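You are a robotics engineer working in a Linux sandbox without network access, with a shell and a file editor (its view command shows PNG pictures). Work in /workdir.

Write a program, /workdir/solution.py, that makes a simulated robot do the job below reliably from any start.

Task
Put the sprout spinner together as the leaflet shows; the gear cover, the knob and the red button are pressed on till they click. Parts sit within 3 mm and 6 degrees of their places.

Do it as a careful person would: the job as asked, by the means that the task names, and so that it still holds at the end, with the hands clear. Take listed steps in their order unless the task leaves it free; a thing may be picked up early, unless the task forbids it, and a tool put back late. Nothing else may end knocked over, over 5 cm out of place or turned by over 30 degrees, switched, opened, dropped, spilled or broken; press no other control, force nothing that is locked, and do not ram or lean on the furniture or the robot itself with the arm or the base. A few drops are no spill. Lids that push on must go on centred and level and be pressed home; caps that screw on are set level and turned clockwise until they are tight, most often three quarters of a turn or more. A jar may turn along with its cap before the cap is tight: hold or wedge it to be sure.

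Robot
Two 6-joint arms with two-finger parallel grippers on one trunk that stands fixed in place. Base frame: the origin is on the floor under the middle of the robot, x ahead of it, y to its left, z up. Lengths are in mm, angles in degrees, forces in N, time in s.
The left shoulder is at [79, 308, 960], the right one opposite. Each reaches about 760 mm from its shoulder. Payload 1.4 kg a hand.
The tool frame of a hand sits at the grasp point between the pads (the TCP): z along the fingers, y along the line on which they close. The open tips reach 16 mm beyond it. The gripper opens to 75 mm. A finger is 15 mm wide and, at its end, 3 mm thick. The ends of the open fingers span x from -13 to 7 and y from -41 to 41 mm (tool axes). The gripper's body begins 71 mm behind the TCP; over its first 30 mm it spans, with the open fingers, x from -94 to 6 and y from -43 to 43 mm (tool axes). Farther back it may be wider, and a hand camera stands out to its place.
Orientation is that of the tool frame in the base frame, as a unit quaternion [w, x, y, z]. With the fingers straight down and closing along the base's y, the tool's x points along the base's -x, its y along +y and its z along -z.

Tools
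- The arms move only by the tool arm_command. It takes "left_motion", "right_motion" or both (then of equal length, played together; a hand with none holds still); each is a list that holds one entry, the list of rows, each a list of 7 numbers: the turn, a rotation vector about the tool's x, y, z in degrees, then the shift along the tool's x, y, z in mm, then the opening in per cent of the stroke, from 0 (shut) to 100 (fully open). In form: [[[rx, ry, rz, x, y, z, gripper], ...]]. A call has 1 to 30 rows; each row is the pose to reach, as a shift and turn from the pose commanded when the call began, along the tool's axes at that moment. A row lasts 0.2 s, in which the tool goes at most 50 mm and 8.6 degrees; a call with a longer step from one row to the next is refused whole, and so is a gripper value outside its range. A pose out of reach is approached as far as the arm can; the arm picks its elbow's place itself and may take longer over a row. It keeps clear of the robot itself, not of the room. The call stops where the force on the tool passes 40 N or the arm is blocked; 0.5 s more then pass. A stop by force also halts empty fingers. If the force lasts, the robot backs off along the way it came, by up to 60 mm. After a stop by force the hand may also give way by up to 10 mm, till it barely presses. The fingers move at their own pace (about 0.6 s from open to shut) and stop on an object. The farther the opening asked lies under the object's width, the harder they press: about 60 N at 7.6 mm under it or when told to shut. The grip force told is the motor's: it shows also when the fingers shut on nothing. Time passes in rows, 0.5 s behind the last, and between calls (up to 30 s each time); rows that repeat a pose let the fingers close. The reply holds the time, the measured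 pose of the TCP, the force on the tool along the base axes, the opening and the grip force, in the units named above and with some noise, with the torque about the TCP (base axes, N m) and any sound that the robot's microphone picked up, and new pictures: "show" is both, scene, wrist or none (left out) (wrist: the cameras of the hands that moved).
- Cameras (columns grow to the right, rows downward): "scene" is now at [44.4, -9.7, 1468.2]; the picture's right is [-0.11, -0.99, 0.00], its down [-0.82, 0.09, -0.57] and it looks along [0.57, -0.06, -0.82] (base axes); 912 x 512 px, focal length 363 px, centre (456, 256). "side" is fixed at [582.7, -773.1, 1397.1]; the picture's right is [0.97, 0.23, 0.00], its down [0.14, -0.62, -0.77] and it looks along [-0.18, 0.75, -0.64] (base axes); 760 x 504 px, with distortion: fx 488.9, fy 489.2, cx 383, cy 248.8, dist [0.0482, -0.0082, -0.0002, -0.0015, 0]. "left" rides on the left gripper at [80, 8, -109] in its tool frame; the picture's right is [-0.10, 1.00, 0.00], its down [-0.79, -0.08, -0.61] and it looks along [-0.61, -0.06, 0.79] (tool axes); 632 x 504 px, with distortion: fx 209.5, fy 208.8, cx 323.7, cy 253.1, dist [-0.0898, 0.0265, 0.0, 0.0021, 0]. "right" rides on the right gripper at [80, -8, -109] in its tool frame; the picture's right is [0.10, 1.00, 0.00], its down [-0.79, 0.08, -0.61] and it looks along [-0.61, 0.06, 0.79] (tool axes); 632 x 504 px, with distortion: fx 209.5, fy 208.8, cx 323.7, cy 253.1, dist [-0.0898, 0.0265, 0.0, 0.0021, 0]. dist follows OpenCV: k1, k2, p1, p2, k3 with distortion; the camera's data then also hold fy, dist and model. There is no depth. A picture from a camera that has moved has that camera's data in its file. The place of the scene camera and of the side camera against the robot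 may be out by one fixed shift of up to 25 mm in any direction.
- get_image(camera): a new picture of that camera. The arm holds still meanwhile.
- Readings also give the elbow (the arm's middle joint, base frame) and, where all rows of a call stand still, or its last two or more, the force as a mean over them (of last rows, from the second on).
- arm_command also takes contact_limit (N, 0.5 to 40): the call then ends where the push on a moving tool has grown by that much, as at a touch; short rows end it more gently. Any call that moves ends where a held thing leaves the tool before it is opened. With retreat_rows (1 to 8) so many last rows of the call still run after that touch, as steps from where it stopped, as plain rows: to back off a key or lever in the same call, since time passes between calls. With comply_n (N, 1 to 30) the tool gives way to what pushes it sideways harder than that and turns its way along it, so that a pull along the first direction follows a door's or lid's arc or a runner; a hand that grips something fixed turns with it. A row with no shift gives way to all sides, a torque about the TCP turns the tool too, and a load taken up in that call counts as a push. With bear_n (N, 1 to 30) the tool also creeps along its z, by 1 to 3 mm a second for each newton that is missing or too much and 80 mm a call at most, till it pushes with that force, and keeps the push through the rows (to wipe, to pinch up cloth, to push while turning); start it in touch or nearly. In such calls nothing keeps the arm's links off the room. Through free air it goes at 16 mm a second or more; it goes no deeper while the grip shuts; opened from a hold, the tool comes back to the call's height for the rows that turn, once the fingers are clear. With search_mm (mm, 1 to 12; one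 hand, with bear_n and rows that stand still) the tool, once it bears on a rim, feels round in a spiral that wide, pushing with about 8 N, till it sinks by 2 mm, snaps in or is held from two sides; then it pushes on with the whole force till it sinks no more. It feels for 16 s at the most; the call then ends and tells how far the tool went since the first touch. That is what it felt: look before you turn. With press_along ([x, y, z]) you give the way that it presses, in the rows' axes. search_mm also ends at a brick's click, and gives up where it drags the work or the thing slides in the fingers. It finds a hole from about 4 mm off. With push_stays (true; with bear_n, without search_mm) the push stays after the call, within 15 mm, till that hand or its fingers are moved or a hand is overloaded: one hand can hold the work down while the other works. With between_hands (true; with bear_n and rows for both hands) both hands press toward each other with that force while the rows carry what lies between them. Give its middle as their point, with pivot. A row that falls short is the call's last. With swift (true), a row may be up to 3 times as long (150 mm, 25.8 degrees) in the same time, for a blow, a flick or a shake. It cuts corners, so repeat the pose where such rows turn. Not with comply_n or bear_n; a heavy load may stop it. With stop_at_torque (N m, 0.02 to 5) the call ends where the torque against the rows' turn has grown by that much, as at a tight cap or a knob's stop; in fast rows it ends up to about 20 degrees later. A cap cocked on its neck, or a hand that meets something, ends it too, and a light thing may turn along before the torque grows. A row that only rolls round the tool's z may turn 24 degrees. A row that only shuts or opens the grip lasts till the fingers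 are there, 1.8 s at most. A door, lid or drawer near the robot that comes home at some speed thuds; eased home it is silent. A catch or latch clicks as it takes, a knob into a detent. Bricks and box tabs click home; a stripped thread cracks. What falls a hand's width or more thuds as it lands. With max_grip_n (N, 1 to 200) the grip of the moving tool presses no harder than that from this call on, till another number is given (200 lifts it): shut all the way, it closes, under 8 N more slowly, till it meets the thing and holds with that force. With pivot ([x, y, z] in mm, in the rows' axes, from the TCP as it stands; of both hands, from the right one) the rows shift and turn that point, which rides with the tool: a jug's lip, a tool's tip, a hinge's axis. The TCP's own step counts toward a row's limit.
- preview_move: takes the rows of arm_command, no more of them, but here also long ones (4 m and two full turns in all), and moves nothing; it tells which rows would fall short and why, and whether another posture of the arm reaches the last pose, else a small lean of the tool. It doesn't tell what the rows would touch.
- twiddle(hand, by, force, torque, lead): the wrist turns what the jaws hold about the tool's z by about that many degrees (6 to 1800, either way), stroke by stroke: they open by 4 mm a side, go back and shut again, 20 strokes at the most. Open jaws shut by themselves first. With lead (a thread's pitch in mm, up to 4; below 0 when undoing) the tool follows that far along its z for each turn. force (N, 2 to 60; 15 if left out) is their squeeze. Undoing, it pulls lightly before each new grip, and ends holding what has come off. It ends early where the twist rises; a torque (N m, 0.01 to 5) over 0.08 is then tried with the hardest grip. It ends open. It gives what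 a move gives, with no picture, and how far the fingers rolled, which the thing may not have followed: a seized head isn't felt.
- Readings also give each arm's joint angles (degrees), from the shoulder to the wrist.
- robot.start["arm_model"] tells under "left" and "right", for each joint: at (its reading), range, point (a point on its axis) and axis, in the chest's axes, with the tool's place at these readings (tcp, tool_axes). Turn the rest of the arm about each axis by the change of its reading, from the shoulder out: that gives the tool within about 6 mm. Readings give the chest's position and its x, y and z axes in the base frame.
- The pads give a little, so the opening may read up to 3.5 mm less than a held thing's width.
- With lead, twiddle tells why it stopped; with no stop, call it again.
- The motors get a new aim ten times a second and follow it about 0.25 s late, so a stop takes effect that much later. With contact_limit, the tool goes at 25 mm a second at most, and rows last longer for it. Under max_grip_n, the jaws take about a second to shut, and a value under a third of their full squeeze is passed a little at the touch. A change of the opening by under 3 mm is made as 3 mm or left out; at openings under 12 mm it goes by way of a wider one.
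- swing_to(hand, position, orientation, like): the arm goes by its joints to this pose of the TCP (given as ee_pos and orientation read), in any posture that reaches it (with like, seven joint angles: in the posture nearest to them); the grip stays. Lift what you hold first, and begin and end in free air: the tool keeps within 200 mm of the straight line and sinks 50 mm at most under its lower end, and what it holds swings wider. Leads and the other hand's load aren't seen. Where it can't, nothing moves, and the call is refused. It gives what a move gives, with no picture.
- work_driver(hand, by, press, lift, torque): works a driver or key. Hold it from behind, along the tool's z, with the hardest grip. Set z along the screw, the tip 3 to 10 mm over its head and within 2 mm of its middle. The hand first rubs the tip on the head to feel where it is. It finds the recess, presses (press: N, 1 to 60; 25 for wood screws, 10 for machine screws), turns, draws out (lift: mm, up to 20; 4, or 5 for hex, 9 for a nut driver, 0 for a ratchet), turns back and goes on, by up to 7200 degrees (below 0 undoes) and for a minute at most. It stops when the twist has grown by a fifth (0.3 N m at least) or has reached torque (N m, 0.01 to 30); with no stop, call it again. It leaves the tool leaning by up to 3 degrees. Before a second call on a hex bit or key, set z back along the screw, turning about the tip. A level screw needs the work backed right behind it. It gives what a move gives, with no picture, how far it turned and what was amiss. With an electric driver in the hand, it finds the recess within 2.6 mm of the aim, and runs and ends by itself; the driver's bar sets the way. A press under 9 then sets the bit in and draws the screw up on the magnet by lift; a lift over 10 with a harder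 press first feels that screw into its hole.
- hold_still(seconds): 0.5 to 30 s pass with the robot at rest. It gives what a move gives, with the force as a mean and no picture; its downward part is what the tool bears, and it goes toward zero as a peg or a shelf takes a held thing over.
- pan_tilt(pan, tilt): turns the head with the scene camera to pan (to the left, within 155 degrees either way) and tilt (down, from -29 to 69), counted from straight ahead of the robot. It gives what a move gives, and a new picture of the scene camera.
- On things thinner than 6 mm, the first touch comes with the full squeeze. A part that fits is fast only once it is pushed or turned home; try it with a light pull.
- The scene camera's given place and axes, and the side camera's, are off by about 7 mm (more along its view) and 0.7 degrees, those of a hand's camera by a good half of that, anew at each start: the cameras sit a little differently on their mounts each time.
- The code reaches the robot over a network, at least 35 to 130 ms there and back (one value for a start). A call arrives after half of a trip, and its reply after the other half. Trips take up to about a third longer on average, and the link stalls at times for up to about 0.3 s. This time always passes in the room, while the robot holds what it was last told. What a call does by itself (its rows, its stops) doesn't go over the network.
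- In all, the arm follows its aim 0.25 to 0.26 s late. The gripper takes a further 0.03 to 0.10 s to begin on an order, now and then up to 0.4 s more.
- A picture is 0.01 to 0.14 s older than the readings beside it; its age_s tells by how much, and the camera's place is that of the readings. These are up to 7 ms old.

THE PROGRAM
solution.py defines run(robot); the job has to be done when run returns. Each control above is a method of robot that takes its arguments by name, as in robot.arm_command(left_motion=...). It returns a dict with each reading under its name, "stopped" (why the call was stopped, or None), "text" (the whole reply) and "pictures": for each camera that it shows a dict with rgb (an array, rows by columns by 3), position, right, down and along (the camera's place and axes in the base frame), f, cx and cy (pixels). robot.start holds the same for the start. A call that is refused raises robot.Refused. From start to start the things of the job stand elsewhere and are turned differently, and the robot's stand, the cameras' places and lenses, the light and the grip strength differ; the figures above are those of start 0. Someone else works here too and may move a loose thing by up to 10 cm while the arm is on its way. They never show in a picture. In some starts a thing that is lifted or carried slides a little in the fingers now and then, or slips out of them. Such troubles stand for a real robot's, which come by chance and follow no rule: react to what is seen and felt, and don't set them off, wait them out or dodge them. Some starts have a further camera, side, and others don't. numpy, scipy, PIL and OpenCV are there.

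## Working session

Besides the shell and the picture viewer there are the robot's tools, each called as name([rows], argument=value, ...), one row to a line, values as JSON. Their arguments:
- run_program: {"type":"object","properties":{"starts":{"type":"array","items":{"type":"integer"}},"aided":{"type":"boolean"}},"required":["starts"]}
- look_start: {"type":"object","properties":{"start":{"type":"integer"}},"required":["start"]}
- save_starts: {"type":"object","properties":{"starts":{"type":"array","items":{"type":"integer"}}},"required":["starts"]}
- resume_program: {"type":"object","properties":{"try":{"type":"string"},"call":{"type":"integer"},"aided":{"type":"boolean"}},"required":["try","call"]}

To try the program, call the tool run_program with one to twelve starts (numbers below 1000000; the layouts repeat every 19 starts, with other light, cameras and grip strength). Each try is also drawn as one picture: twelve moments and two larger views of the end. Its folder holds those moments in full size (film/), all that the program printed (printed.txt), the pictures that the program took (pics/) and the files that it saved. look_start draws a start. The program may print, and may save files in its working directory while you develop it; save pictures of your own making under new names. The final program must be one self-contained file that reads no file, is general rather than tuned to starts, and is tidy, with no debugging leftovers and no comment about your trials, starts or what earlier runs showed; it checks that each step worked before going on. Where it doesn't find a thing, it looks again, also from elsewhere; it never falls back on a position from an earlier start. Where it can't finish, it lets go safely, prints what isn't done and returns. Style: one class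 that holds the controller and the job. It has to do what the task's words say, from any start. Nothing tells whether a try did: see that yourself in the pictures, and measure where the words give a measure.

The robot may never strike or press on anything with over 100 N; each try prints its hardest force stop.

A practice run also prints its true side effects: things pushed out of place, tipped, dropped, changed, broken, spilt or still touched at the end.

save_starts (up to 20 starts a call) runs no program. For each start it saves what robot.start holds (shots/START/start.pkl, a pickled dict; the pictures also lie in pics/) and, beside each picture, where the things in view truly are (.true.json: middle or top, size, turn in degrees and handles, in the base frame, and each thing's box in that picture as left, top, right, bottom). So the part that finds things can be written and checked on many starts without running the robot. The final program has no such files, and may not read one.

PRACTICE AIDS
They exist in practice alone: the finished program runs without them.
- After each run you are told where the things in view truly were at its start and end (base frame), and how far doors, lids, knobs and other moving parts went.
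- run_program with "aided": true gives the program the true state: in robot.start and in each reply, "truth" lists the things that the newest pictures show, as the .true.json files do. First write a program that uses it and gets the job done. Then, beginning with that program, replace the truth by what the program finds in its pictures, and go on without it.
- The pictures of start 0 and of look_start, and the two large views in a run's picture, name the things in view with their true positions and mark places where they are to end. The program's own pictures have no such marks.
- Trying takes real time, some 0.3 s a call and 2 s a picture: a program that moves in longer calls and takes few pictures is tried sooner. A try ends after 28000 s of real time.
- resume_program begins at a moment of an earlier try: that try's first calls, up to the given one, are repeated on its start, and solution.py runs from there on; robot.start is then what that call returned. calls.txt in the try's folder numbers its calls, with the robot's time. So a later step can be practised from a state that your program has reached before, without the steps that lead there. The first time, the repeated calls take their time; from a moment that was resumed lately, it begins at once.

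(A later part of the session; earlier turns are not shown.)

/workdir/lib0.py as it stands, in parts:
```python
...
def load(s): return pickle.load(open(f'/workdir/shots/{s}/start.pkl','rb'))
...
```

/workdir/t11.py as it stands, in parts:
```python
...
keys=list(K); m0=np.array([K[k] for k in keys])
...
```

```bash
cd /workdir; cat src/c_vision.py; cat consts.py; cat models.py; cat par.json
```

```text
# ---------------------------------------------------------------- pictures


def make_view(picture):
    axes = np.array([picture["right"], picture["down"], picture["along"]], float).T
    return Record(image=cv2.GaussianBlur(picture["rgb"].astype(np.float32), (0, 0), 0.6),
                  focal=np.array([picture["f"], picture.get("fy", picture["f"])]),
                  centre=np.array([picture["cx"], picture["cy"]]),
                  dist=np.array(picture.get("dist", np.zeros(5)), float),
                  told=pose(square_up(axes), picture["position"]))


def project(view, X):
    """Pixels of points in the camera's frame."""
    x, y = np.moveaxis(X[..., :2] / np.maximum(X[..., 2:], 1), -1, 0)
    k1, k2, p1, p2, k3 = view.dist
    r = np.minimum(x * x + y * y, 8)
    g = 1 + r * (k1 + r * (k2 + r * k3))
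    bent = [x * g + 2 * p1 * x * y + p2 * (r + 2 * x * x), y * g + p1 * (r + 2 * y * y) + 2 * p2 * x * y]
    return np.stack(bent, -1) * view.focal + view.centre


def rays(view, pixels):
    pixels = np.asarray(pixels, float)
    X = np.concatenate([(pixels - view.centre) / view.focal, np.ones(pixels.shape[:-1] + (1,))], -1)
    for _ in range(12):
        X[..., :2] += 0.8 * (pixels - project(view, X)) / view.focal
    return unit(X)


def sample(image, pixels):
    pixels = np.asarray(pixels, np.float32)
    return cv2.remap(image, pixels[..., 0], pixels[..., 1], cv2.INTER_LINEAR, borderMode=cv2.BORDER_REPLICATE)


def in_picture(view, X, margin=6):
    u, (rows, columns) = project(view, X), view.image.shape[:2]
    return (X[..., 2] > 15) & (u > margin).all(-1) & (u < (columns - margin, rows - margin)).all(-1)


def expected_edges(view, shape, T, others, up, limit=420):
    """The edges of a shape at T that the camera sees, and the step in colour that each should show.

    others holds (shape, pose) of what may stand before or behind it; all is in the camera's frame.
    """
    eye = inv(T)[:3, 3]
    P, tangent, N, bend = contours(shape, eye)
    chosen = np.nonzero(in_picture(view, apply(T, P)))[0]
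    chosen = chosen[::1 + len(chosen) // (3 * limit)]
    start = P[chosen] + N[chosen] * 1.6 * shape.cell
    chosen = chosen[np.isinf(first_hit(shape, start, np.broadcast_to(eye, start.shape)))]
    whole = len(chosen)
    for other, at in others:
        if other.ground:
            continue
        X = apply(inv(at) @ T, P[chosen] + N[chosen] * 0.8 + unit(eye - P[chosen]) * 2.0)
        chosen = chosen[np.isinf(first_hit(other, X, np.broadcast_to(inv(at)[:3, 3], X.shape)))]
    shown = len(chosen) / max(whole, 1)
    chosen = chosen[np.linspace(0, len(chosen) - 1, min(len(chosen), limit)).astype(int)]
    P, tangent, N, bend = P[chosen], tangent[chosen], N[chosen], bend[chosen, None]
    sight = unit(P - eye)
    right = np.cross(sight, tangent)
    clear = norm(right) > 0.35
    right = unit(right)
    across = np.cross(N, tangent)
    start = P + (N * 0.7 + right * np.sign((right * N).sum(1))[:, None]) * 1.6 * shape.cell
    depth, behind = np.full(len(P), 1.0), np.tile(TABLE, (len(P), 1)).astype(float)
    for other, at in [(shape, T), *others]:
        to = inv(at) @ T
        hit = first_hit(other, apply(to, start), apply(to, start + 300 * sight))
        behind[hit < depth] = other.colour * (0.75 if other is shape else 0.9)
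        depth = np.minimum(depth, hit)
    colours = [behind.copy(), behind.copy()]
    for side in (-1, 1):
        normal = N * np.cos(bend) + side * across * np.sin(bend)
        spread = side * across * np.cos(bend) - N * np.sin(bend)
        lit = shape.colour * (0.55 + 0.45 * np.clip(normal @ (T[:3, :3].T @ up), -0.3, 1))[:, None]
        facing, on_right = (normal * sight).sum(1) < -0.03, (spread * right).sum(1) > 0
        colours[1][facing & on_right] = lit[facing & on_right]
        colours[0][facing & ~on_right] = lit[facing & ~on_right]
    step = np.log(colours[1] + DARK) - np.log(colours[0] + DARK)
    filters = step @ COLOUR_METRIC
    contrast = (filters * step).sum(1)
    good = clear & (contrast > 0.12)
    return Record(P=P[good], tangent=tangent[good], filters=(filters / (contrast[:, None] + 1e-9))[good],
                  trust=np.minimum(np.sqrt(contrast[good]) / 1.5, 1), shown=shown, index=chosen[good])


def edge_slopes(view, edges, T):
    """Pixels and normals of the edges, and how far a nudge of T moves each along its normal."""
    X = apply(T, edges.P)
    u = project(view, X)
    t = unit(project(view, X + 0.2 * edges.tangent @ T[:3, :3].T) - u)
    n = np.c_[-t[:, 1], t[:, 0]]
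    G = np.stack([((project(view, X + 0.01 * e) - u) * n).sum(1) / 0.01 for e in np.eye(3)], 1)
    return u, n, np.c_[G, np.cross(X - T[:3, 3], G)]


def edge_response(view, edges, u, n, reach):
    """For each edge and each half pixel across it: the step found there, as a share of the expected one."""
    offsets = np.arange(-reach - 1, reach + 1.01, 0.5)
    line = u[:, None] + offsets[:, None] * n[:, None]
    along = np.c_[n[:, 1], -n[:, 0]][:, None]
    colour = sum(sample(view.image, line + a * along) for a in (-0.7, 0.7)) / 2 + DARK
    if reach > 3:
        level = (np.log(colour) * edges.filters[:, None]).sum(2)
    else:
        level = (colour * (edges.filters / colour.mean(1))[:, None]).sum(2)
    return 1.6 * (level[:, 4:] - level[:, :-4])


def fit_edges(view, edges, T, prior, covariance, search=True):
    """The pose near the prior at which the edges lie on the picture's, with what the picture tells of it."""
    stiffness = np.linalg.inv(covariance)
    if search:
        spread, dice = np.linalg.cholesky(covariance), np.random.RandomState(0)
        for scale in (1.0, 0.55, 0.3, 0.15):
            u, n, J = edge_slopes(view, edges, T)
            pixels = scale * np.median(norm(J @ spread))
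            if pixels < 0.45:
                break
            few, reach = slice(None, None, 1 + len(u) // 220), int(np.clip(3.5 * pixels, 4, 24))
            found = np.clip(edge_response(view, edges, u, n, reach)[few], 0, 0.7) * edges.trust[few, None]
            found = cv2.GaussianBlur(found.astype(np.float32), (0, 1), 0.3 + 0.5 * pixels)
            tries = np.vstack([np.zeros(6), dice.randn(900, 6) @ spread.T * scale * 1.2])
            at = np.clip(np.rint((tries @ J[few].T + reach) * 2), 0, 4 * reach).astype(int)
            off = tries + gap(T, prior)
            score = found[np.arange(len(found)), at].mean(1) - 0.0015 * ((off @ stiffness) * off).sum(1)
            T = nudge(T, tries[score.argmax()])
    for width in (1.5, 1.0, 0.7, 0.7):
        u, n, J = edge_slopes(view, edges, T)
        found, offsets = edge_response(view, edges, u, n, 3), np.arange(-2.5, 2.6, 0.5)
        a, b, c = found[:, :-2], found[:, 1:-1], found[:, 2:]
        merit = np.where((b > a) & (b >= c) & (b > 0.08), np.minimum(b, 1) * np.exp(-(offsets / width) ** 2 / 4), 0)
        best = (np.arange(len(u)), merit.argmax(1))
        miss = (offsets + 0.25 * (a - c) / np.minimum(a - 2 * b + c, -1e-6))[best]
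        strength = np.where(merit[best] > 0, np.minimum(b[best] / 0.5, 1), 0)
        step = np.zeros(6)
        for _ in range(3):
            left = miss - J @ step
            weight = edges.trust * strength / (1 + (left / (0.6 * width)) ** 2) ** 2
            told = J.T @ (J * weight[:, None]) / EDGE_NOISE ** 2
            pull = J.T @ (weight * miss) / EDGE_NOISE ** 2
            step = np.linalg.solve(told + stiffness, pull - stiffness @ gap(T, prior))
        T = nudge(T, step)
    agree = edges.trust * strength * np.exp(-(miss - J @ step) ** 2 / 1.0)
    return Record(T=T, told=told, pull=pull - told @ step, quality=agree.sum() / edges.trust.sum(),
                  weight=weight, miss=miss - J @ step, normals=n, count=edges.trust.sum())
WHITE, TABLE, WOOD = (185, 185, 183), (170, 170, 165), (155, 118, 78)
GREEN, YELLOW, RED, GREY, BLACK = (85, 135, 25), (170, 122, 15), (160, 16, 14), (60, 62, 68), (30, 30, 30)
DARK = 25.0
COLOUR_METRIC = np.linalg.inv(0.3 ** 2 + 0.12 ** 2 * np.eye(3))
EDGE_NOISE = 0.7
import json,os
for _f in ('src/a_geometry.py','consts.py','src/c_vision.py'): exec(compile(open('/workdir/'+_f).read(),_f,'exec'))
def m_lid(R=75,t=3,H=15,fl=3,ex=86,er=10,eh=3.6,et=3,ew=7,hole=6.5,gx=32,gr=3.6,gh=13,bx=-48,br=3.5,bh=11,ry=30.5,rw=2,r0=-13,r1=45,rh=6):
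    S=[lathe([(hole,0),(R,0),(R,H),(R-t,H),(R-t,fl),(hole,fl)]),rod(gr,fl,gh,(gx,0)),rod(br,fl,bh,(bx,0))]
    for s in (-1,1): S+=[box(s*(R-2),s*ex,-ew,ew,0,et),rod(er,0,et,(s*ex,0)),rod(eh,0,et,(s*ex,0),cut=True),box(r0,r1,s*ry-rw/2,s*ry+rw/2,fl,rh)]
    return S
def m_bowl(R=60,fl=3,sr=12,sh=6,pr=4,ph=18,ex=86,e0=74,e1=97,ew=11,z0=73,z1=76,er=3,eh=87):
    S=[rod(R,0,fl),rod(sr,fl,sh),rod(pr,sh,ph,bevel=1.5)]
    for s in (-1,1): S+=[box(s*e0,s*e1,-ew,ew,z0,z1),rod(er,z1,eh,(s*ex,0),bevel=1)]
    return S
def m_basket(R=63,Ri=59,H=54,rz_=51,rw=61.5,rb=48,fl=3,tr=7.5,ti=4.6,th=14):
    return [lathe([(ti,0),(rb,0),(rw,rz_),(R,rz_),(R,H),(Ri,H),(rb-2,fl),(tr,fl),(tr,th),(ti,th)])]
def m_plate(R=63,z0=4,z1=7,hr=10,H=19,s=8.6,sk=57):
    return [lathe([(0,0),(sk,0),(sk,z0),(R,z0),(R,z1),(hr,z1),(hr,H),(0,H)]),cube(s,z1+2,H,cut=True)]
def m_small(root=7.5,tip=12,w0=2.8,w1=.9,z0=13,H=21,s=8,ph=0):
    return [cog(10,root,tip,w0,w1,z0,H,ph),cube(s,0,z0)]
def m_large(root=19.5,tip=24,w0=2.8,w1=.9,t=8,r=7,z1=20,H=30,s=10,ph=0):
    return [cog(22,root,tip,w0,w1,0,t,ph),rod(r,t,z1),cube(s,z1,H)]
def m_cover(x0=-40,x1=40,w=29,H=15,hx=11,hr=8,t=2):
    return [box(x0,x1,-w,w,0,H),box(x0+t,x1-t,t-w,w-t,0,H-t,cut=True),rod(hr,H-t,H,(hx,0),cut=True)]
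def m_crank(R=12,H=11,s=10.6,L=44,r=10,w=7,z0=5,pr=3.5,ph=23):
    return [rod(R,0,H),box(0,L,-w,w,z0,H),rod(r,z0,H,(L,0)),rod(pr,H,ph,(L,0)),cube(s,0,H,cut=True)]
def m_knob(r0=8.5,R=11.5,z1=21,r2=7.5,H=26):
    return [lathe([(0,0),(r0,0),(R,z1),(r2,H),(0,H)])]
def m_button(R=10,z1=13,r2=8,H=15):
    return [lathe([(0,0),(R,0),(R,z1),(r2,H),(0,H)])]
def m_board(L=400,W=150,H=16): return [box(-L,L,-W,W,-H,0)]
def m_ring(R=14,r=6,H=15): return [lathe([(r,0),(R,0),(R,H),(r,H)])]
import inspect
M=dict(lid=(m_lid,WHITE,.5,'spinner lid'),bowl=(m_bowl,WHITE,.8,'spinner bowl'),basket=(m_basket,GREEN,.8,'spinner basket'),plate=(m_plate,GREY,.6,'drive plate'),
 small=(m_small,YELLOW,.25,'small gear'),large=(m_large,YELLOW,.3,'large gear'),cover=(m_cover,GREEN,.4,'gear cover'),crank=(m_crank,GREY,.3,'spinner crank'),
 knob=(m_knob,GREEN,.3,'crank knob'),button=(m_button,RED,.3,'brake button'),board=(m_board,WOOD,2.,'spinner board'),ring=(m_ring,WOOD,.4,None))
PAR={k:{n:p.default for n,p in inspect.signature(v[0]).parameters.items()} for k,v in M.items()}
if os.path.exists('/workdir/par.json'):
    for k,v in json.load(open('/workdir/par.json')).items(): PAR[k].update({a:b for a,b in v.items() if a in PAR[k]})
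def shape_of(k,**ch): return make_shape(M[k][0](**{**PAR[k],**ch}),M[k][1],M[k][2],ground=k=='board')
def finger(side,grow=0.):
    g=grow
    near=[(x,y,z) for x,z,t in ((6.5+g,16+g,2.2),(-3.5-g,16+g,2.2),(6.5+g,-12,7.6),(-29-g,-12,7.6)) for y in (-g*.5,t+g)]
    far=[(x,y,z) for x,z,t in ((6.5+g,-12,7.6),(-29-g,-12,7.6),(6.5+g,-58,26),(-72-g,-58,26)) for y in (-g*.5,t+g)]
    return make_shape([hull(np.array(p)*(1,side,1)) for p in (near,far)],BLACK,.8)
def gam(im,g=.7): return (255*(np.clip(im,0,255)/255.)**g).astype(np.uint8)
def draw(v,items,c,half,n=500,g=.7):
    "items: list of (points in camera frame, colour)"
    z=unit(c); x=unit(np.cross([0,-1,0],z)); y=np.cross(z,x); gr=(np.arange(n)-n/2)*2*half/n
    im=gam(cv2.remap(v.image,*np.moveaxis(project(v,c+gr[None,:,None]*x+gr[:,None,None]*y).astype(np.float32),-1,0),cv2.INTER_CUBIC),g)
    for X,col in items:
        X=X*(norm(c)/(X@z))[:,None]-c
        for a,b in zip(X@x,X@y):
            if abs(a)<half and abs(b)<half: cv2.circle(im,(int(16*(a/half*n/2+n/2)),int(16*(b/half*n/2+n/2))),14,col,-1,cv2.LINE_AA,4)
    return im
def true_poses(T):
    W={}
    for k,v in M.items():
        if v[3] in T and not T[v[3]]['tilt']:
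            t=T[v[3]]; W[k]=pose(rz(t['yaw']),[*t['centre'][:2],t['foot_top_z'][0]])
    if 'board' in W: W['board'][2,3]=756; W['ring']=W['board']@shift(130,-85,0)
    if 'crank' in W: W['crank']=W['crank']@shift(-21,0,0)
    return W
{"lid": {"R": 75, "t": 3.02, "H": 15, "fl": 4.04, "ex": 86.38, "er": 9.93, "eh": 3.1, "et": 4.53, "ew": 7.34, "hole": 7.0, "gx": 31.65, "gr": 3.64, "gh": 13.98, "bx": -47.09, "br": 3.51, "bh": 11.21, "ry": 30.72, "rw": 3.18, "r0": -12.24, "r1": 43.49, "rh": 8.94}, "bowl": {"R": 64.06, "fl": 3.69, "sr": 13.84, "sh": 7.26, "pr": 4.94, "ph": 18.51, "ex": 86.92, "e0": 74.36, "e1": 97, "ew": 11.92, "z0": 72.62, "z1": 75.86, "er": 2.85, "eh": 87}, "basket": {"R": 63.21, "Ri": 59.05, "H": 54, "rz_": 49.21, "rw": 61.55, "rb": 48.72, "fl": 4.31, "tr": 9.19, "ti": 4.97, "th": 13.68}, "plate": {"R": 63, "z0": 5.44, "z1": 9.21, "hr": 11.0, "H": 19, "s": 8.86, "sk": 58.62}, "small": {"root": 7.7, "tip": 11.73, "w0": 3.62, "w1": 1.71, "z0": 14.47, "H": 21, "s": 7.94, "ph": -0.12}, "large": {"root": 19.68, "tip": 23.9, "w0": 2.77, "w1": 1.52, "t": 7.6, "r": 6.86, "z1": 19.57, "H": 30, "s": 10.02, "ph": 8.19}, "cover": {"x0": -40, "x1": 40, "w": 29, "H": 15, "hx": 10.26, "hr": 7.9, "t": 2}, "crank": {"R": 11.93, "H": 11.72, "s": 10.57, "L": 43.83, "r": 9.92, "w": 6.7, "z0": 5.92, "pr": 3.82, "ph": 23}, "knob": {"r0": 8.45, "R": 11.48, "z1": 21.06, "r2": 7.69, "H": 26}, "button": {"R": 9.81, "z1": 12.22, "r2": 8.77, "H": 15}, "board": {"L": 400, "W": 150, "H": 16}, "ring": {"R": 13.8, "r": 5.64, "H": 15.63}}
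```

```bash
cd /workdir; cat lib0.py; cat kin.py; cat dev1.py; cat t3.py; cat t12.py
```

```text
import pickle, json, numpy as np, cv2
def load(s): return pickle.load(open(f'/workdir/shots/{s}/start.pkl','rb'))
def truth(s):
    T={}
    import glob
    for f in glob.glob(f'/workdir/shots/{s}/pics/*.true.json'):
        for t in json.load(open(f))['things']: T[t['name']]=t
    return T
def save(n,rgb): cv2.imwrite(n,np.ascontiguousarray(rgb[...,::-1]))
def camK(p):
    return np.array([[p['f'],0,p['cx']],[0,p.get('fy',p['f']),p['cy']],[0,0,1.]]), np.array(p.get('dist',np.zeros(5)),float)
def camR(p): return np.array([p['right'],p['down'],p['along']],float)
def proj(p,X):
    K,D=camK(p); Xc=(np.array(X,float).reshape(-1,3)-p['position'])@camR(p).T
    return cv2.projectPoints(Xc,np.zeros(3),np.zeros(3),K,D)[0].reshape(-1,2)
def ortho(p,c,ex,ey,w,h,s):
    u,v=np.meshgrid((np.arange(w)-w/2)*s,(np.arange(h)-h/2)*s)
    X=np.array(c)+u[...,None]*np.array(ex)+v[...,None]*np.array(ey)
    m=proj(p,X).reshape(h,w,2).astype(np.float32)
    return cv2.remap(p['rgb'],m[...,0],m[...,1],cv2.INTER_CUBIC)
def virt(p,c,half,n=400):
    "undistorted view looking at c, upright"
    z=np.array(c,float)-p['position']; z/=np.linalg.norm(z); x=-np.array(p['right']); x=x-z*(x@z); x/=np.linalg.norm(x); y=np.cross(z,x)
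    return ortho(p,c,x,y,n,n,2*half/n)
def grid(ims,n):
    ims=list(ims)
    while len(ims)%n: ims.append(ims[0]*0)
    return np.vstack([np.hstack(ims[i:i+n]) for i in range(0,len(ims),n)])
def gam(im,g=.7): return (255*(im/255.)**g).astype(np.uint8)
import numpy as np
from scipy.spatial.transform import Rotation as Rot
def rot(w): return Rot.from_rotvec(w).as_matrix()
class Arm:
    def __init__(s,m,chest=np.array([0,0,960.])):
        k=[0,1,3,4,5,6]; s.k=k
        s.at=np.radians(m['at'])[k]; s.rng=np.radians(m['range'])[k]
        s.pt=np.array(m['point'])[k]+chest; s.ax=np.array(m['axis'])[k]; s.ax/=np.linalg.norm(s.ax,axis=1)[:,None]
        s.tcp=np.array(m['tcp'])+chest; u,_,v=np.linalg.svd(np.array(m['tool_axes']).T); s.R=u@v
    def fk(s,q):
        R=np.eye(3);t=np.zeros(3);A=[];P=[]
        for i in range(6):
            A.append(R@s.ax[i]);P.append(R@s.pt[i]+t)
            Ri=rot(s.ax[i]*(q[i]-s.at[i])); t=t+R@(s.pt[i]-Ri@s.pt[i]); R=R@Ri
        return R@s.tcp+t,R@s.R,np.array(A),np.array(P)
    def ik(s,p,R,q=None):
        q=np.radians([0,25,70,45,90,0.]) if q is None else q.copy()
        for it in range(60):
            p0,R0,A,P=s.fk(q)
            e=np.r_[p-p0,200*Rot.from_matrix(R@R0.T).as_rotvec()]
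            if np.linalg.norm(e)<.05: break
            J=np.vstack([np.cross(A,p0-P).T,200*A.T])
            dq=np.linalg.solve(J.T@J+25*np.eye(6),J.T@e); dq*=min(1,.4/np.abs(dq).max())
            q=np.clip(q+dq,s.rng[:,0],s.rng[:,1])
        return q,np.linalg.norm(e)
import pickle, time
from vis import *
from kin import Arm
DOWN=np.diag([-1.,1,-1])
def ori(yaw=0,tilt=0,roll=0): return rz(yaw)@rot([0,-np.radians(tilt),0])@DOWN@rot([0,0,-np.radians(roll)])
def q2R(q): return Rot.from_quat([q[1],q[2],q[3],q[0]]).as_matrix()
def radial(h,p): return np.degrees(np.arctan2(p[1]-(300 if h=='left' else -300),p[0]-60))
class J:
    def __init__(s,r):
        s.r=r; s.last=r.start; s.A={h:Arm(r.start['arm_model'][h]) for h in ('left','right')}
        s.cmd={h:s.meas(h) for h in s.A}; s.g={h:r.start[h+'_gripper_width']/.75 for h in s.A}; s.log=[]
        s.g={h:min(100,round(g)) for h,g in s.g.items()}
    def meas(s,h): return pose(q2R(s.last[h+'_orientation']),s.last[h+'_ee_pos'])
    def ik(s,h,T,q=None):
        if q is None: q=np.radians([radial(h,T[:3,3])*(1 if h=='right' else -1),30,90,40,90,0])
        return s.A[h].ik(T[:3,3],T[:3,:3],q)
    def fk(s,h,q): p,R=s.A[h].fk(q)[:2]; return pose(R,p)
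    def ok(s,h,T):
        q,e=s.ik(h,T); return e<.5 and q[2]>np.radians(42) and abs(q[3])<np.radians(84) and abs(q[5])<np.radians(112)
    def auto(s,h,p,t0=0,dy=0,roll=0):
        for t in range(int(t0),90,2):
            T=pose(ori(radial(h,p)+dy,t,roll),p)
            if s.ok(h,T): return T
        raise Exception('no reach %s'%p)
    def send(s,h,Ts,g=None,tag='',**k):
        g=s.g[h] if g is None else g; s.g[h]=g; I=inv(s.cmd[h])
        rows=[[float(x) for x in (*np.degrees(rotvec((I@T)[:3,:3])),*(I@T)[:3,3],g)] for T in Ts]
        t=time.time(); o=s.r.arm_command(**{h+'_motion':[rows]},**k); s.last=o; s.cmd[h]=Ts[-1]
        if 'reach' in o['text'] or o['stopped']:
            print(h,tag,o['stopped'],[l for l in o['text'].split('\n') if 'reach' in l]); s.cmd[h]=s.meas(h)
        s.log.append(dict(o,tag=tag,hand=h,cmd=Ts[-1],rows=Ts,kw=k,g=g,wall=time.time()-t)); return o
    def go(s,h,T,hold=2,**k):
        q0,_=s.ik(h,s.cmd[h]); q1,_=s.ik(h,T,q0)
        for n in range(1,29):
            P=[s.fk(h,q0+(q1-q0)*i/n) for i in range(n+1)]
            if max(max(np.linalg.norm((x-y)[:3,3])/35,np.linalg.norm(rotvec(x[:3,:3].T@y[:3,:3]))/np.radians(7)) for x,y in zip(P,P[1:]))<1: break
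        return s.send(h,P[1:-1]+[T]*(1+hold),**k)
    def line(s,h,T,step=10,hold=2,**k):
        T0=s.cmd[h]; w=rotvec(T0[:3,:3].T@T[:3,:3]); d=(T-T0)[:3,3]
        n=min(30-hold,int(max(np.linalg.norm(d)/step,np.degrees(np.linalg.norm(w))/6))+1)
        return s.send(h,[pose(T0[:3,:3]@rot(w*i/n),T0[:3,3]+d*i/n) for i in range(1,n+1)]+[T]*hold,**k)
    def pic(s,cam,tag=''):
        o=s.r.get_image(camera=cam); s.log.append(dict(o,tag=tag,hand=cam)); return o
    def dump(s): pickle.dump(s.log,open('shots.pkl','wb'))
from lib0 import *; from models import *; import time,sys
from dev1 import q2R
np.set_printoptions(suppress=True,linewidth=200,precision=2)
t=time.time(); SH={k:shape_of(k) for k in M}; FG={s:finger(s,2.5) for s in (-1,1)}; BODY=make_shape([hull([(x,y,z) for x in (-95,12) for y in (-70,70) for z in (-200,-55)])],BLACK,2.); print(time.time()-t)
def hand_others(o,h,v):
    H=inv(v.told)@pose(q2R(o[h+'_orientation']),o[h+'_ee_pos']); w=o[h+'_gripper_width']
    return [(FG[s],H@shift(0,s*w/2,0)) for s in (-1,1)]+[(BODY,H)]
def cov(p,r): return np.diag([p*p]*3+[(r*DEG)**2]*3)
def fitone(v,k,Tc,others,up,C):
    T=Tc
    for it in range(2):
        e=expected_edges(v,SH[k],T,others,up)
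        if len(e.P)<15: return None,None
        f=fit_edges(v,e,T,Tc,C,search=it==0); T=f.T
    return f,e
if __name__=='__main__':
  ims=[]
  for run,s,names in (('004_start2',2,('lid','bowl','large','crank','knob','cover')),('005_start18',18,('small','button','plate','basket'))):
    S=pickle.load(open(f'runs/{run}/shots.pkl','rb')); W=true_poses(truth(s))
    for k in names:
      L=[o for o in S if o['tag']==M[k][3] and (s==18 or o['hand']=='right')]
      for o in (L[1],L[2]):
        h=o['hand']; v=make_view(o['pictures'][h]); I=inv(v.told); t=time.time()
        f,e=fitone(v,k,I@W[k],hand_others(o,h,v)+[(SH['board'],I@W['board'])],I[:3,2],cov(7,3)); print(k,len(e.P),round(f.quality,2),gap(f.T,I@W[k])*np.r_[1,1,1,[57.3]*3],round(time.time()-t,2))
        c=(SH[k].low+SH[k].high)/2
        ims.append(draw(v,[(apply(f.T,e.P),(255,0,255))],apply(f.T,c),.47*norm(SH[k].high-SH[k].low),400))
  save('v/a.png',grid(ims,4))
from t3 import *
def white_of(im):
    x=im[::6,::6].reshape(-1,3)+4; v=x.mean(1); s=np.log(x[:,0]/x[:,2]); k=(v>np.percentile(v,55))&(x.max(1)<250); k&=s<np.percentile(s[k],60)
    return np.median(x[k],0)
def feats(im,w):
    l=np.log(np.maximum(im,0)/w+.06); return l[...,0]-l[...,1],l[...,1]-l[...,2],(im/w).mean(-1)
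def stat(v,T,k,w):
    P=SH[k]; idx=np.argwhere(P.grid); X=P.low+P.cell*idx[np.random.RandomState(0).randint(len(idx),size=600)]
    if k=='board': X=np.c_[np.random.uniform(-380,380,600),np.random.uniform(-140,140,600),np.zeros(600)]
    if k=='bowl': X=X[X[:,2]<10]
    X=apply(T,X); X=X[in_picture(v,X)]
    if len(X)<100: return None
    return np.stack(feats(sample(v.image,project(v,X)[None])[0],w),1)
if __name__=='__main__':
    views,Ws,W0=pickle.load(open('v/views2.pkl','rb')); WH={}
    for a in pickle.load(open('v/self.pkl','rb')): WH[a.s,a.h]=white_of(a.v.image)
    print(WH)
    for s in (2,4,7):
      for k in M:
        L=[]
        for a in views:
            if a.s!=s or k not in Ws[s]: continue
            v=make_view(a.o['pictures'][a.h]); T=inv(a.C)@Ws[s][k]
            if k!='board' and norm(T[:3,3])>300: continue
            f=stat(v,T,k,WH[s,a.h])
            if f is not None: L.append(f)
        if L: print(s,k,len(L),*np.percentile(np.vstack(L),[20,50,80],axis=0).T)
    for s in range(19):
        v=make_view(load(s)['pictures']['scene']); w=white_of(v.image); W=true_poses(truth(s)); 
        if 'board' in W: print(s,w,*np.percentile(stat(v,inv(v.told)@W['board'],'board',w),[30,50,70],axis=0).T)
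```

View /workdir/start0/pics/000_scene.png

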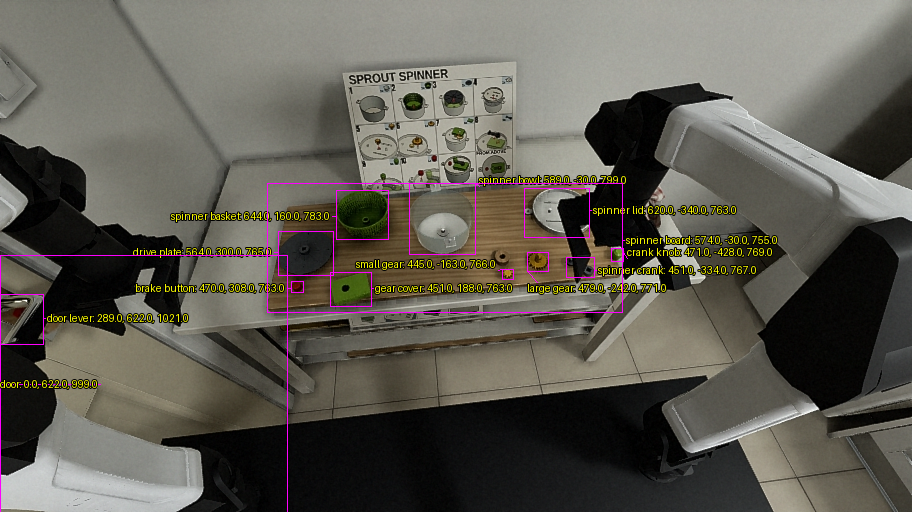

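```bash
cd /workdir; cat t8.py; cat t11.py; ls v pics; python3 -c "
from lib0 import *
s=load(0); print(s.keys()); print(s['arm_model']); print(s['text']); print({k:(v if k!='rgb' else v.shape) for k,v in s['pictures']['right'].items()}); print({k:(v if k!='rgb' else v.shape) for k,v in s['pictures']['scene'].items()})"
```

```text
from lib0 import *; from models import *; from kin import Arm
np.set_printoptions(suppress=True,linewidth=220,precision=2)
D=pickle.load(open('v/poses.pkl','rb')); S0=load(0); A={h:Arm(S0['arm_model'][h]) for h in ('left','right')}
def torques(ax,pt,p):
    # point masses: upper link, forearm, wrist, hand
    ms=[((pt[1]+pt[2])/2,1.5,1),((pt[2]+pt[3])/2,1.0,2),(pt[3]*.3+pt[4]*.7,.45,3),(pt[5],.4,4),(pt[5]*.6+p*.4,.9,5)]
    return np.array([sum(ax[j]@np.cross((c-pt[j])/1000,[0,0,-9.81*m]) for c,m,k in ms if k>=j) for j in range(6)])
def fit(opts,verbose=False):
    col={}
    def cols(key,n,sig):
        if key not in col: col[key]=(sum(len(c[0]) for c in col.values())+np.arange(n),np.ones(n)*sig)
        return col[key][0]
    rows=[]; prev={}
    for d in D:
        q=np.radians(d['q'])[[0,1,3,4,5,6]]; p,R,ax,pt=A[d['h']].fk(q); O=d['O']; key=(d['s']%100,d['h'])
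        Jq=np.vstack([np.cross(ax,O-pt).T,ax.T]); g=gap(d['C'],d['told']); y=np.r_[g[:3]+np.cross(g[3:],O-d['C'][:3,3]),g[3:]]
        tau=torques(ax,pt,p); Rt=d['H'][:3,:3]; c=d['told'][:3,3]
        B=[(cols(('dq',)+key,6,2*DEG),Jq),(cols(('mount',)+key,6,[5]*3+[.6*DEG]*3),np.block([[Rt,-skew(O-c)@Rt],[0*Rt,Rt]]))]
        if 'sag' in opts: B.append((cols('sag',6,1*DEG),Jq*tau))
        if 'sagk' in opts: B.append((cols(('sag',)+key,6,np.array([.01,.1,.1,.4,.4,.4])*DEG),Jq*tau))
        if 'base' in opts: B.append((cols(('base',)+key,6,[3]*3+[.5*DEG]*3),np.block([[np.eye(3),-skew(O-pt[0])],[0*Rt,np.eye(3)]])))
        if 'gain' in opts: B.append((cols(('gain',)+key,6,.02),Jq*(q-np.radians([0,40,80,50,90,0]))))
        if 'sign' in opts: B.append((cols(('sign',)+key,6,.5*DEG),Jq*np.tanh(tau/.05)))
        if 'dir' in opts: B.append((cols(('dir',)+key,6,.3*DEG),Jq*np.tanh((q-prev.get(key,q))/.02)))
        if 'sin' in opts: B+=[(cols(('sin',)+key,6,1*DEG),Jq*np.sin(q)),(cols(('cos',)+key,6,1*DEG),Jq*np.cos(q))]
        if 'sin2' in opts: B+=[(cols(('sin2',)+key,6,.5*DEG),Jq*np.sin(2*q)),(cols(('cos2',)+key,6,.5*DEG),Jq*np.cos(2*q))]
        if 'len' in opts: B.append((cols(('len',)+key,3,2),np.vstack([unit([pt[2]-pt[1],pt[3]-pt[2],pt[4]-pt[3]]).T,np.zeros((3,3))])))
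        prev[key]=q
        Cv=np.linalg.inv(d['info']/6+np.diag([1e-3]*3+[10]*3)); Cm=Cv+Jq@Jq.T*(.1*DEG)**2+np.diag([.1]*3+[0]*3)
        rows.append((B,y,np.linalg.inv(Cm),Cv,d,Jq))
    n=sum(len(c[0]) for c in col.values()); sig=np.concatenate([c[1] for c in col.values()]); w=np.ones(len(rows)); Js=[]
    for B,*_ in rows:
        J=np.zeros((6,n))
        for c,b in B: J[:,c]=b
        Js.append(J)
    for it in range(8):
        H=np.diag(1/sig**2); g=np.zeros(n)
        for J,(B,y,W,*_),wi in zip(Js,rows,w): H=H+wi*J.T@W@J; g+=wi*J.T@W@y
        x=np.linalg.solve(H,g); r=np.array([y-J@x for J,(B,y,*_) in zip(Js,rows)]); m=np.array([a@row[2]@a for a,row in zip(r,rows)]); w=1/(1+m/12)
    ev=np.sum(18*np.log(1+m/12)*.67)+(x**2/sig**2).sum()+np.linalg.slogdet(H*np.outer(sig,sig))[1]
    good=np.array([np.sqrt(np.trace(row[3][:3,:3]))<1.5 for row in rows])
    print(opts,'ev',ev.round(0),'chi',np.median(m).round(2),'res',np.median(abs(r[good]),0)*1.48*np.r_[1,1,1,[57.3]*3],good.sum())
    if verbose:
        for k,(c,s) in col.items(): print(k,x[c]*np.where(s<.1,57.3,1))
    return r,rows,m
if __name__=='__main__':
  for o in ([],['sag'],['sag','sagk'],['sag','base'],['sag','gain'],['sag','sign'],['sag','dir'],['sag','sin'],['sag','sin2'],['sag','len']): fit(o)
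  fit(['sag'],True)
from t3 import *
from scipy.optimize import least_squares
V=pickle.load(open('v/self.pkl','rb'))
def field(v):
    g=cv2.resize(v.image.mean(2),None,fx=3,fy=3,interpolation=cv2.INTER_CUBIC)
    mid=g[len(g)//3:len(g)*3//4]; dark=(g<.45*np.percentile(mid,70)+.5*np.percentile(mid,8)).astype(np.uint8)
    return cv2.GaussianBlur((cv2.distanceTransform(1-dark,cv2.DIST_L2,5)-cv2.distanceTransform(dark,cv2.DIST_L2,5))/3,(0,0),1.5)
from scipy.ndimage import map_coordinates
for a in V: a.F=field(a.v)
for a in V: a.T=[b for b in V if (b.s,b.h)==(a.s,a.h)][0].T
V=[a for a in V if a.w>5]
K={(2,'right'):[4.12,.81,-1.76,.14,-.19,.06],(2,'left'):[-2.71,1.09,-1.43,.39,-.26,-.17],(4,'right'):[-7.15,-1.34,5.4,0,-.43,0],(4,'left'):[5.62,-.31,-5.16,.45,.14,-.25],(7,'right'):[-5.45,-1.58,3.16,0,.12,-.3],(7,'left'):[6.23,-.19,-8.22,-.12,-.28,.46]}
keys=list(K); m0=np.array([K[k] for k in keys])
# vertices: tip outer, knee outer, shoulder outer, tip inner-rear, tip inner-front, front far, rack
X0=np.array([[7,1.8,11],[7,6.4,-15],[7,18,-45],[6,0,14],[-6,0,14],[-46,0,-40],[4,-8,-64],[7,-14,-58]],float)
def segs(X,w):
    out=[]
    for s in (-1,1):
        Y=(X+[0,w/2,0])*[1,s,1]
        out+=[(Y[0],Y[1],16),(Y[1],Y[2],16)]
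        if w>35: out+=[(Y[4],Y[5],16),(Y[3],Y[4],3),(Y[3],Y[0],2)]
    if 40<w<50: out+=[(X[6]*[1,0,1]+[0,-11,0],X[6]*[1,0,1]+[0,11,0],10)]
    return np.vstack([a+np.outer(np.linspace(.12,.88,n),b-a) for a,b,n in out])
def cam(a,m): return nudge(inv(a.T),m*np.r_[1,1,1,[DEG]*3])
def res(x,X=None):
    m=x[:36].reshape(6,6); dil=x[36:42]; X=x[42:].reshape(-1,3); r=[]
    for a in V:
        i=keys.index((a.s,a.h)); u=project(a.v,apply(inv(cam(a,m[i])),segs(X,a.w)))*3+1
        d=(map_coordinates(a.F,u.T[::-1],order=1)-dil[i])/.2
        r.append(np.sign(d)*np.sqrt(2*c*c*np.log1p((d/c)**2/2)))
    return np.concatenate(r+[((m-m0)/([1,1,1.5]+[.25]*3)).ravel(),dil/.05,((X-X0)/SG).ravel()])
SG=np.ones_like(X0)*3; SG[6:,1]=.01; SG[3:6,1]=1; SG[2,2]=SG[5,2]=.1
x=np.r_[m0.ravel(),np.zeros(6),X0.ravel()]
def jac(x): r=res(x); return np.array([(res(x+.02*e)-res(x-.02*e))/.04 for e in np.eye(len(x))]).T
for c in (20,4,2): x=least_squares(res,x,jac,max_nfev=15).x
m=x[:36].reshape(6,6); X=x[42:].reshape(-1,3); print(m,m-m0,x[36:42],X,np.median(abs(res(x)))*.2,sep='\n')
save('v/a.png',grid([draw(a.v,[(apply(inv(cam(a,m[keys.index((a.s,a.h))])),segs(X,a.w)),(255,0,0))],apply(a.T,[-5,0,-15]),65,500,.45) for a in [V[6],V[7],V[8],V[15],V[16],V[17]]],3))
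for a in V[6:12]+V[15:18]:
    i=keys.index((a.s,a.h)); u=project(a.v,apply(inv(cam(a,m[i])),segs(X,a.w)))*3+1; d=map_coordinates(a.F,u.T[::-1],order=1)
    n=([16,16,16,3,2] if a.w>35 else [16,16])*2+([10] if 40<a.w<50 else [])
    print(a.s,a.h,a.w,' | '.join('%.1f %.1f %.1f'%(e[0],e[len(e)//2],e[-1]) for e in np.split(d,np.cumsum(n)[:-1])))
pics:

v:
a.png
b.png
layouts.txt
poses.pkl
sc0.png
sc12.png
sc18.png
sc6.png
self.pkl
views.pkl
views2.pkl
dict_keys(['stopped', 'text', 't', 'left_ee_pos', 'left_orientation', 'left_wrist_force', 'left_torque', 'left_gripper_width', 'left_gripper_force', 'left_joint angles', 'left_elbow', 'right_ee_pos', 'right_orientation', 'right_wrist_force', 'right_torque', 'right_gripper_width', 'right_gripper_force', 'right_joint angles', 'right_elbow', 'chest position', 'chest axes', 'head pan, tilt', 'pictures', 'arm_model'])
{'left': {'at': [-22.39, 5.52, 0.0, 96.16, 78.38, 90.92, -22.29], 'range': [[-148.0, 173.0], [-88.0, 118.0], [0.0, 0.0], [2.0, 175.0], [-88.0, 88.0], [2.0, 178.0], [-118.0, 118.0]], 'point': [[60.0, 300.0, -40.9], [78.5, 307.6, 0.0], [78.5, 307.6, 0.0], [102.0, 317.3, 262.8], [335.1, 413.3, 271.9], [371.5, 428.3, 197.9], [334.7, 413.8, 162.6]], 'axis': [[0.0, 0.0, -1.0], [-0.381, 0.9246, 0.0], [0.0, 0.0, 0.0], [-0.381, 0.9246, 0.0], [-0.381, 0.9246, 0.0], [0.9246, 0.381, -0.0012], [0.0072, -0.0144, 0.9999]], 'slides': [False, False, False, False, False, False, False], 'tcp': [289.8, 415.6, 32.0], 'tool_axes': [[-1.0, -0.0018, 0.0072], [-0.0017, 0.9999, 0.0144], [-0.0072, 0.0144, -0.9999]]}, 'right': {'at': [8.25, 2.8, 0.0, 98.61, 78.44, 89.66, 8.27], 'range': [[-148.0, 173.0], [-88.0, 118.0], [0.0, 0.0], [2.0, 175.0], [-88.0, 88.0], [2.0, 178.0], [-118.0, 118.0]], 'point': [[60.0, -300.0, -40.9], [79.8, -297.1, 0.0],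 [79.8, -297.1, 0.0], [92.6, -295.3, 263.7], [342.0, -259.1, 274.0], [381.3, -253.4, 200.1], [342.2, -258.9, 164.7]], 'axis': [[0.0, 0.0, 1.0], [-0.1435, 0.9897, 0.0], [0.0, 0.0, 0.0], [-0.1435, 0.9897, 0.0], [-0.1435, 0.9897, 0.0], [-0.9897, -0.1435, -0.0026], [0.0017, 0.0063, -1.0]], 'slides': [False, False, False, False, False, False, False], 'tcp': [298.5, -258.0, 33.6], 'tool_axes': [[-1.0, 0.0003, -0.0017], [0.0003, 1.0, 0.0063], [0.0017, 0.0063, -1.0]]}}
t: 0.0
left_ee_pos: [290.1, 415.6, 991.8]
left_orientation: [-0.004, -0.001, 1.0, 0.007]
left_wrist_force: [0.6, 0.0, -0.5]
left_torque: [0.01, 0.01, 0.0]
left_gripper_width: 74.9
left_gripper_force: 0.1
left_joint angles: [-22.4, 5.5, 0.0, 96.2, 78.4, 90.9, -22.3]
left_elbow: [101.9, 317.2, 1223.1]
right_ee_pos: [298.4, -258.1, 993.7]
right_orientation: [0.001, 0.0, 1.0, 0.004]
right_wrist_force: [0.7, -1.4, -0.7]
right_torque: [0.04, 0.02, 0.01]
right_gripper_width: 74.9
right_gripper_force: 0.1
right_joint angles: [8.2, 2.8, 0.0, 98.6, 78.4, 89.7, 8.3]
right_elbow: [92.0, -295.2, 1223.9]
chest position: [-0.1, -0.1, 960.1]
chest axes: [[1.0, -0.0004, 0.0], [0.0004, 1.0, 0.0], [0.0, 0.0, 1.0]]
head pan, tilt: [-6.1, 55.2]
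{'position': array([ 218.6, -266.3, 1103. ]), 'right': array([-0.0957,  0.9954,  0.0068]), 'down': array([0.7865, 0.0715, 0.6133]), 'along': array([ 0.6101,  0.064 , -0.7897]), 'f': 209.5, 'cx': 323.7, 'cy': 253.1, 'fy': 208.8, 'dist': array([-0.0898,  0.0265,  0.    ,  0.0021,  0.    ]), 'model': 'radial', 'age_s': 0.098, 'rgb': (504, 632, 3)}
{'position': array([  44.4,   -9.7, 1468.2]), 'right': array([-0.1062, -0.9943,  0.    ]), 'down': array([-0.8161,  0.0872, -0.5713]), 'along': array([ 0.5681, -0.0607, -0.8207]), 'f': 362.6, 'cx': 456.0, 'cy': 256.0, 'age_s': 0.114, 'rgb': (512, 912, 3)}
```

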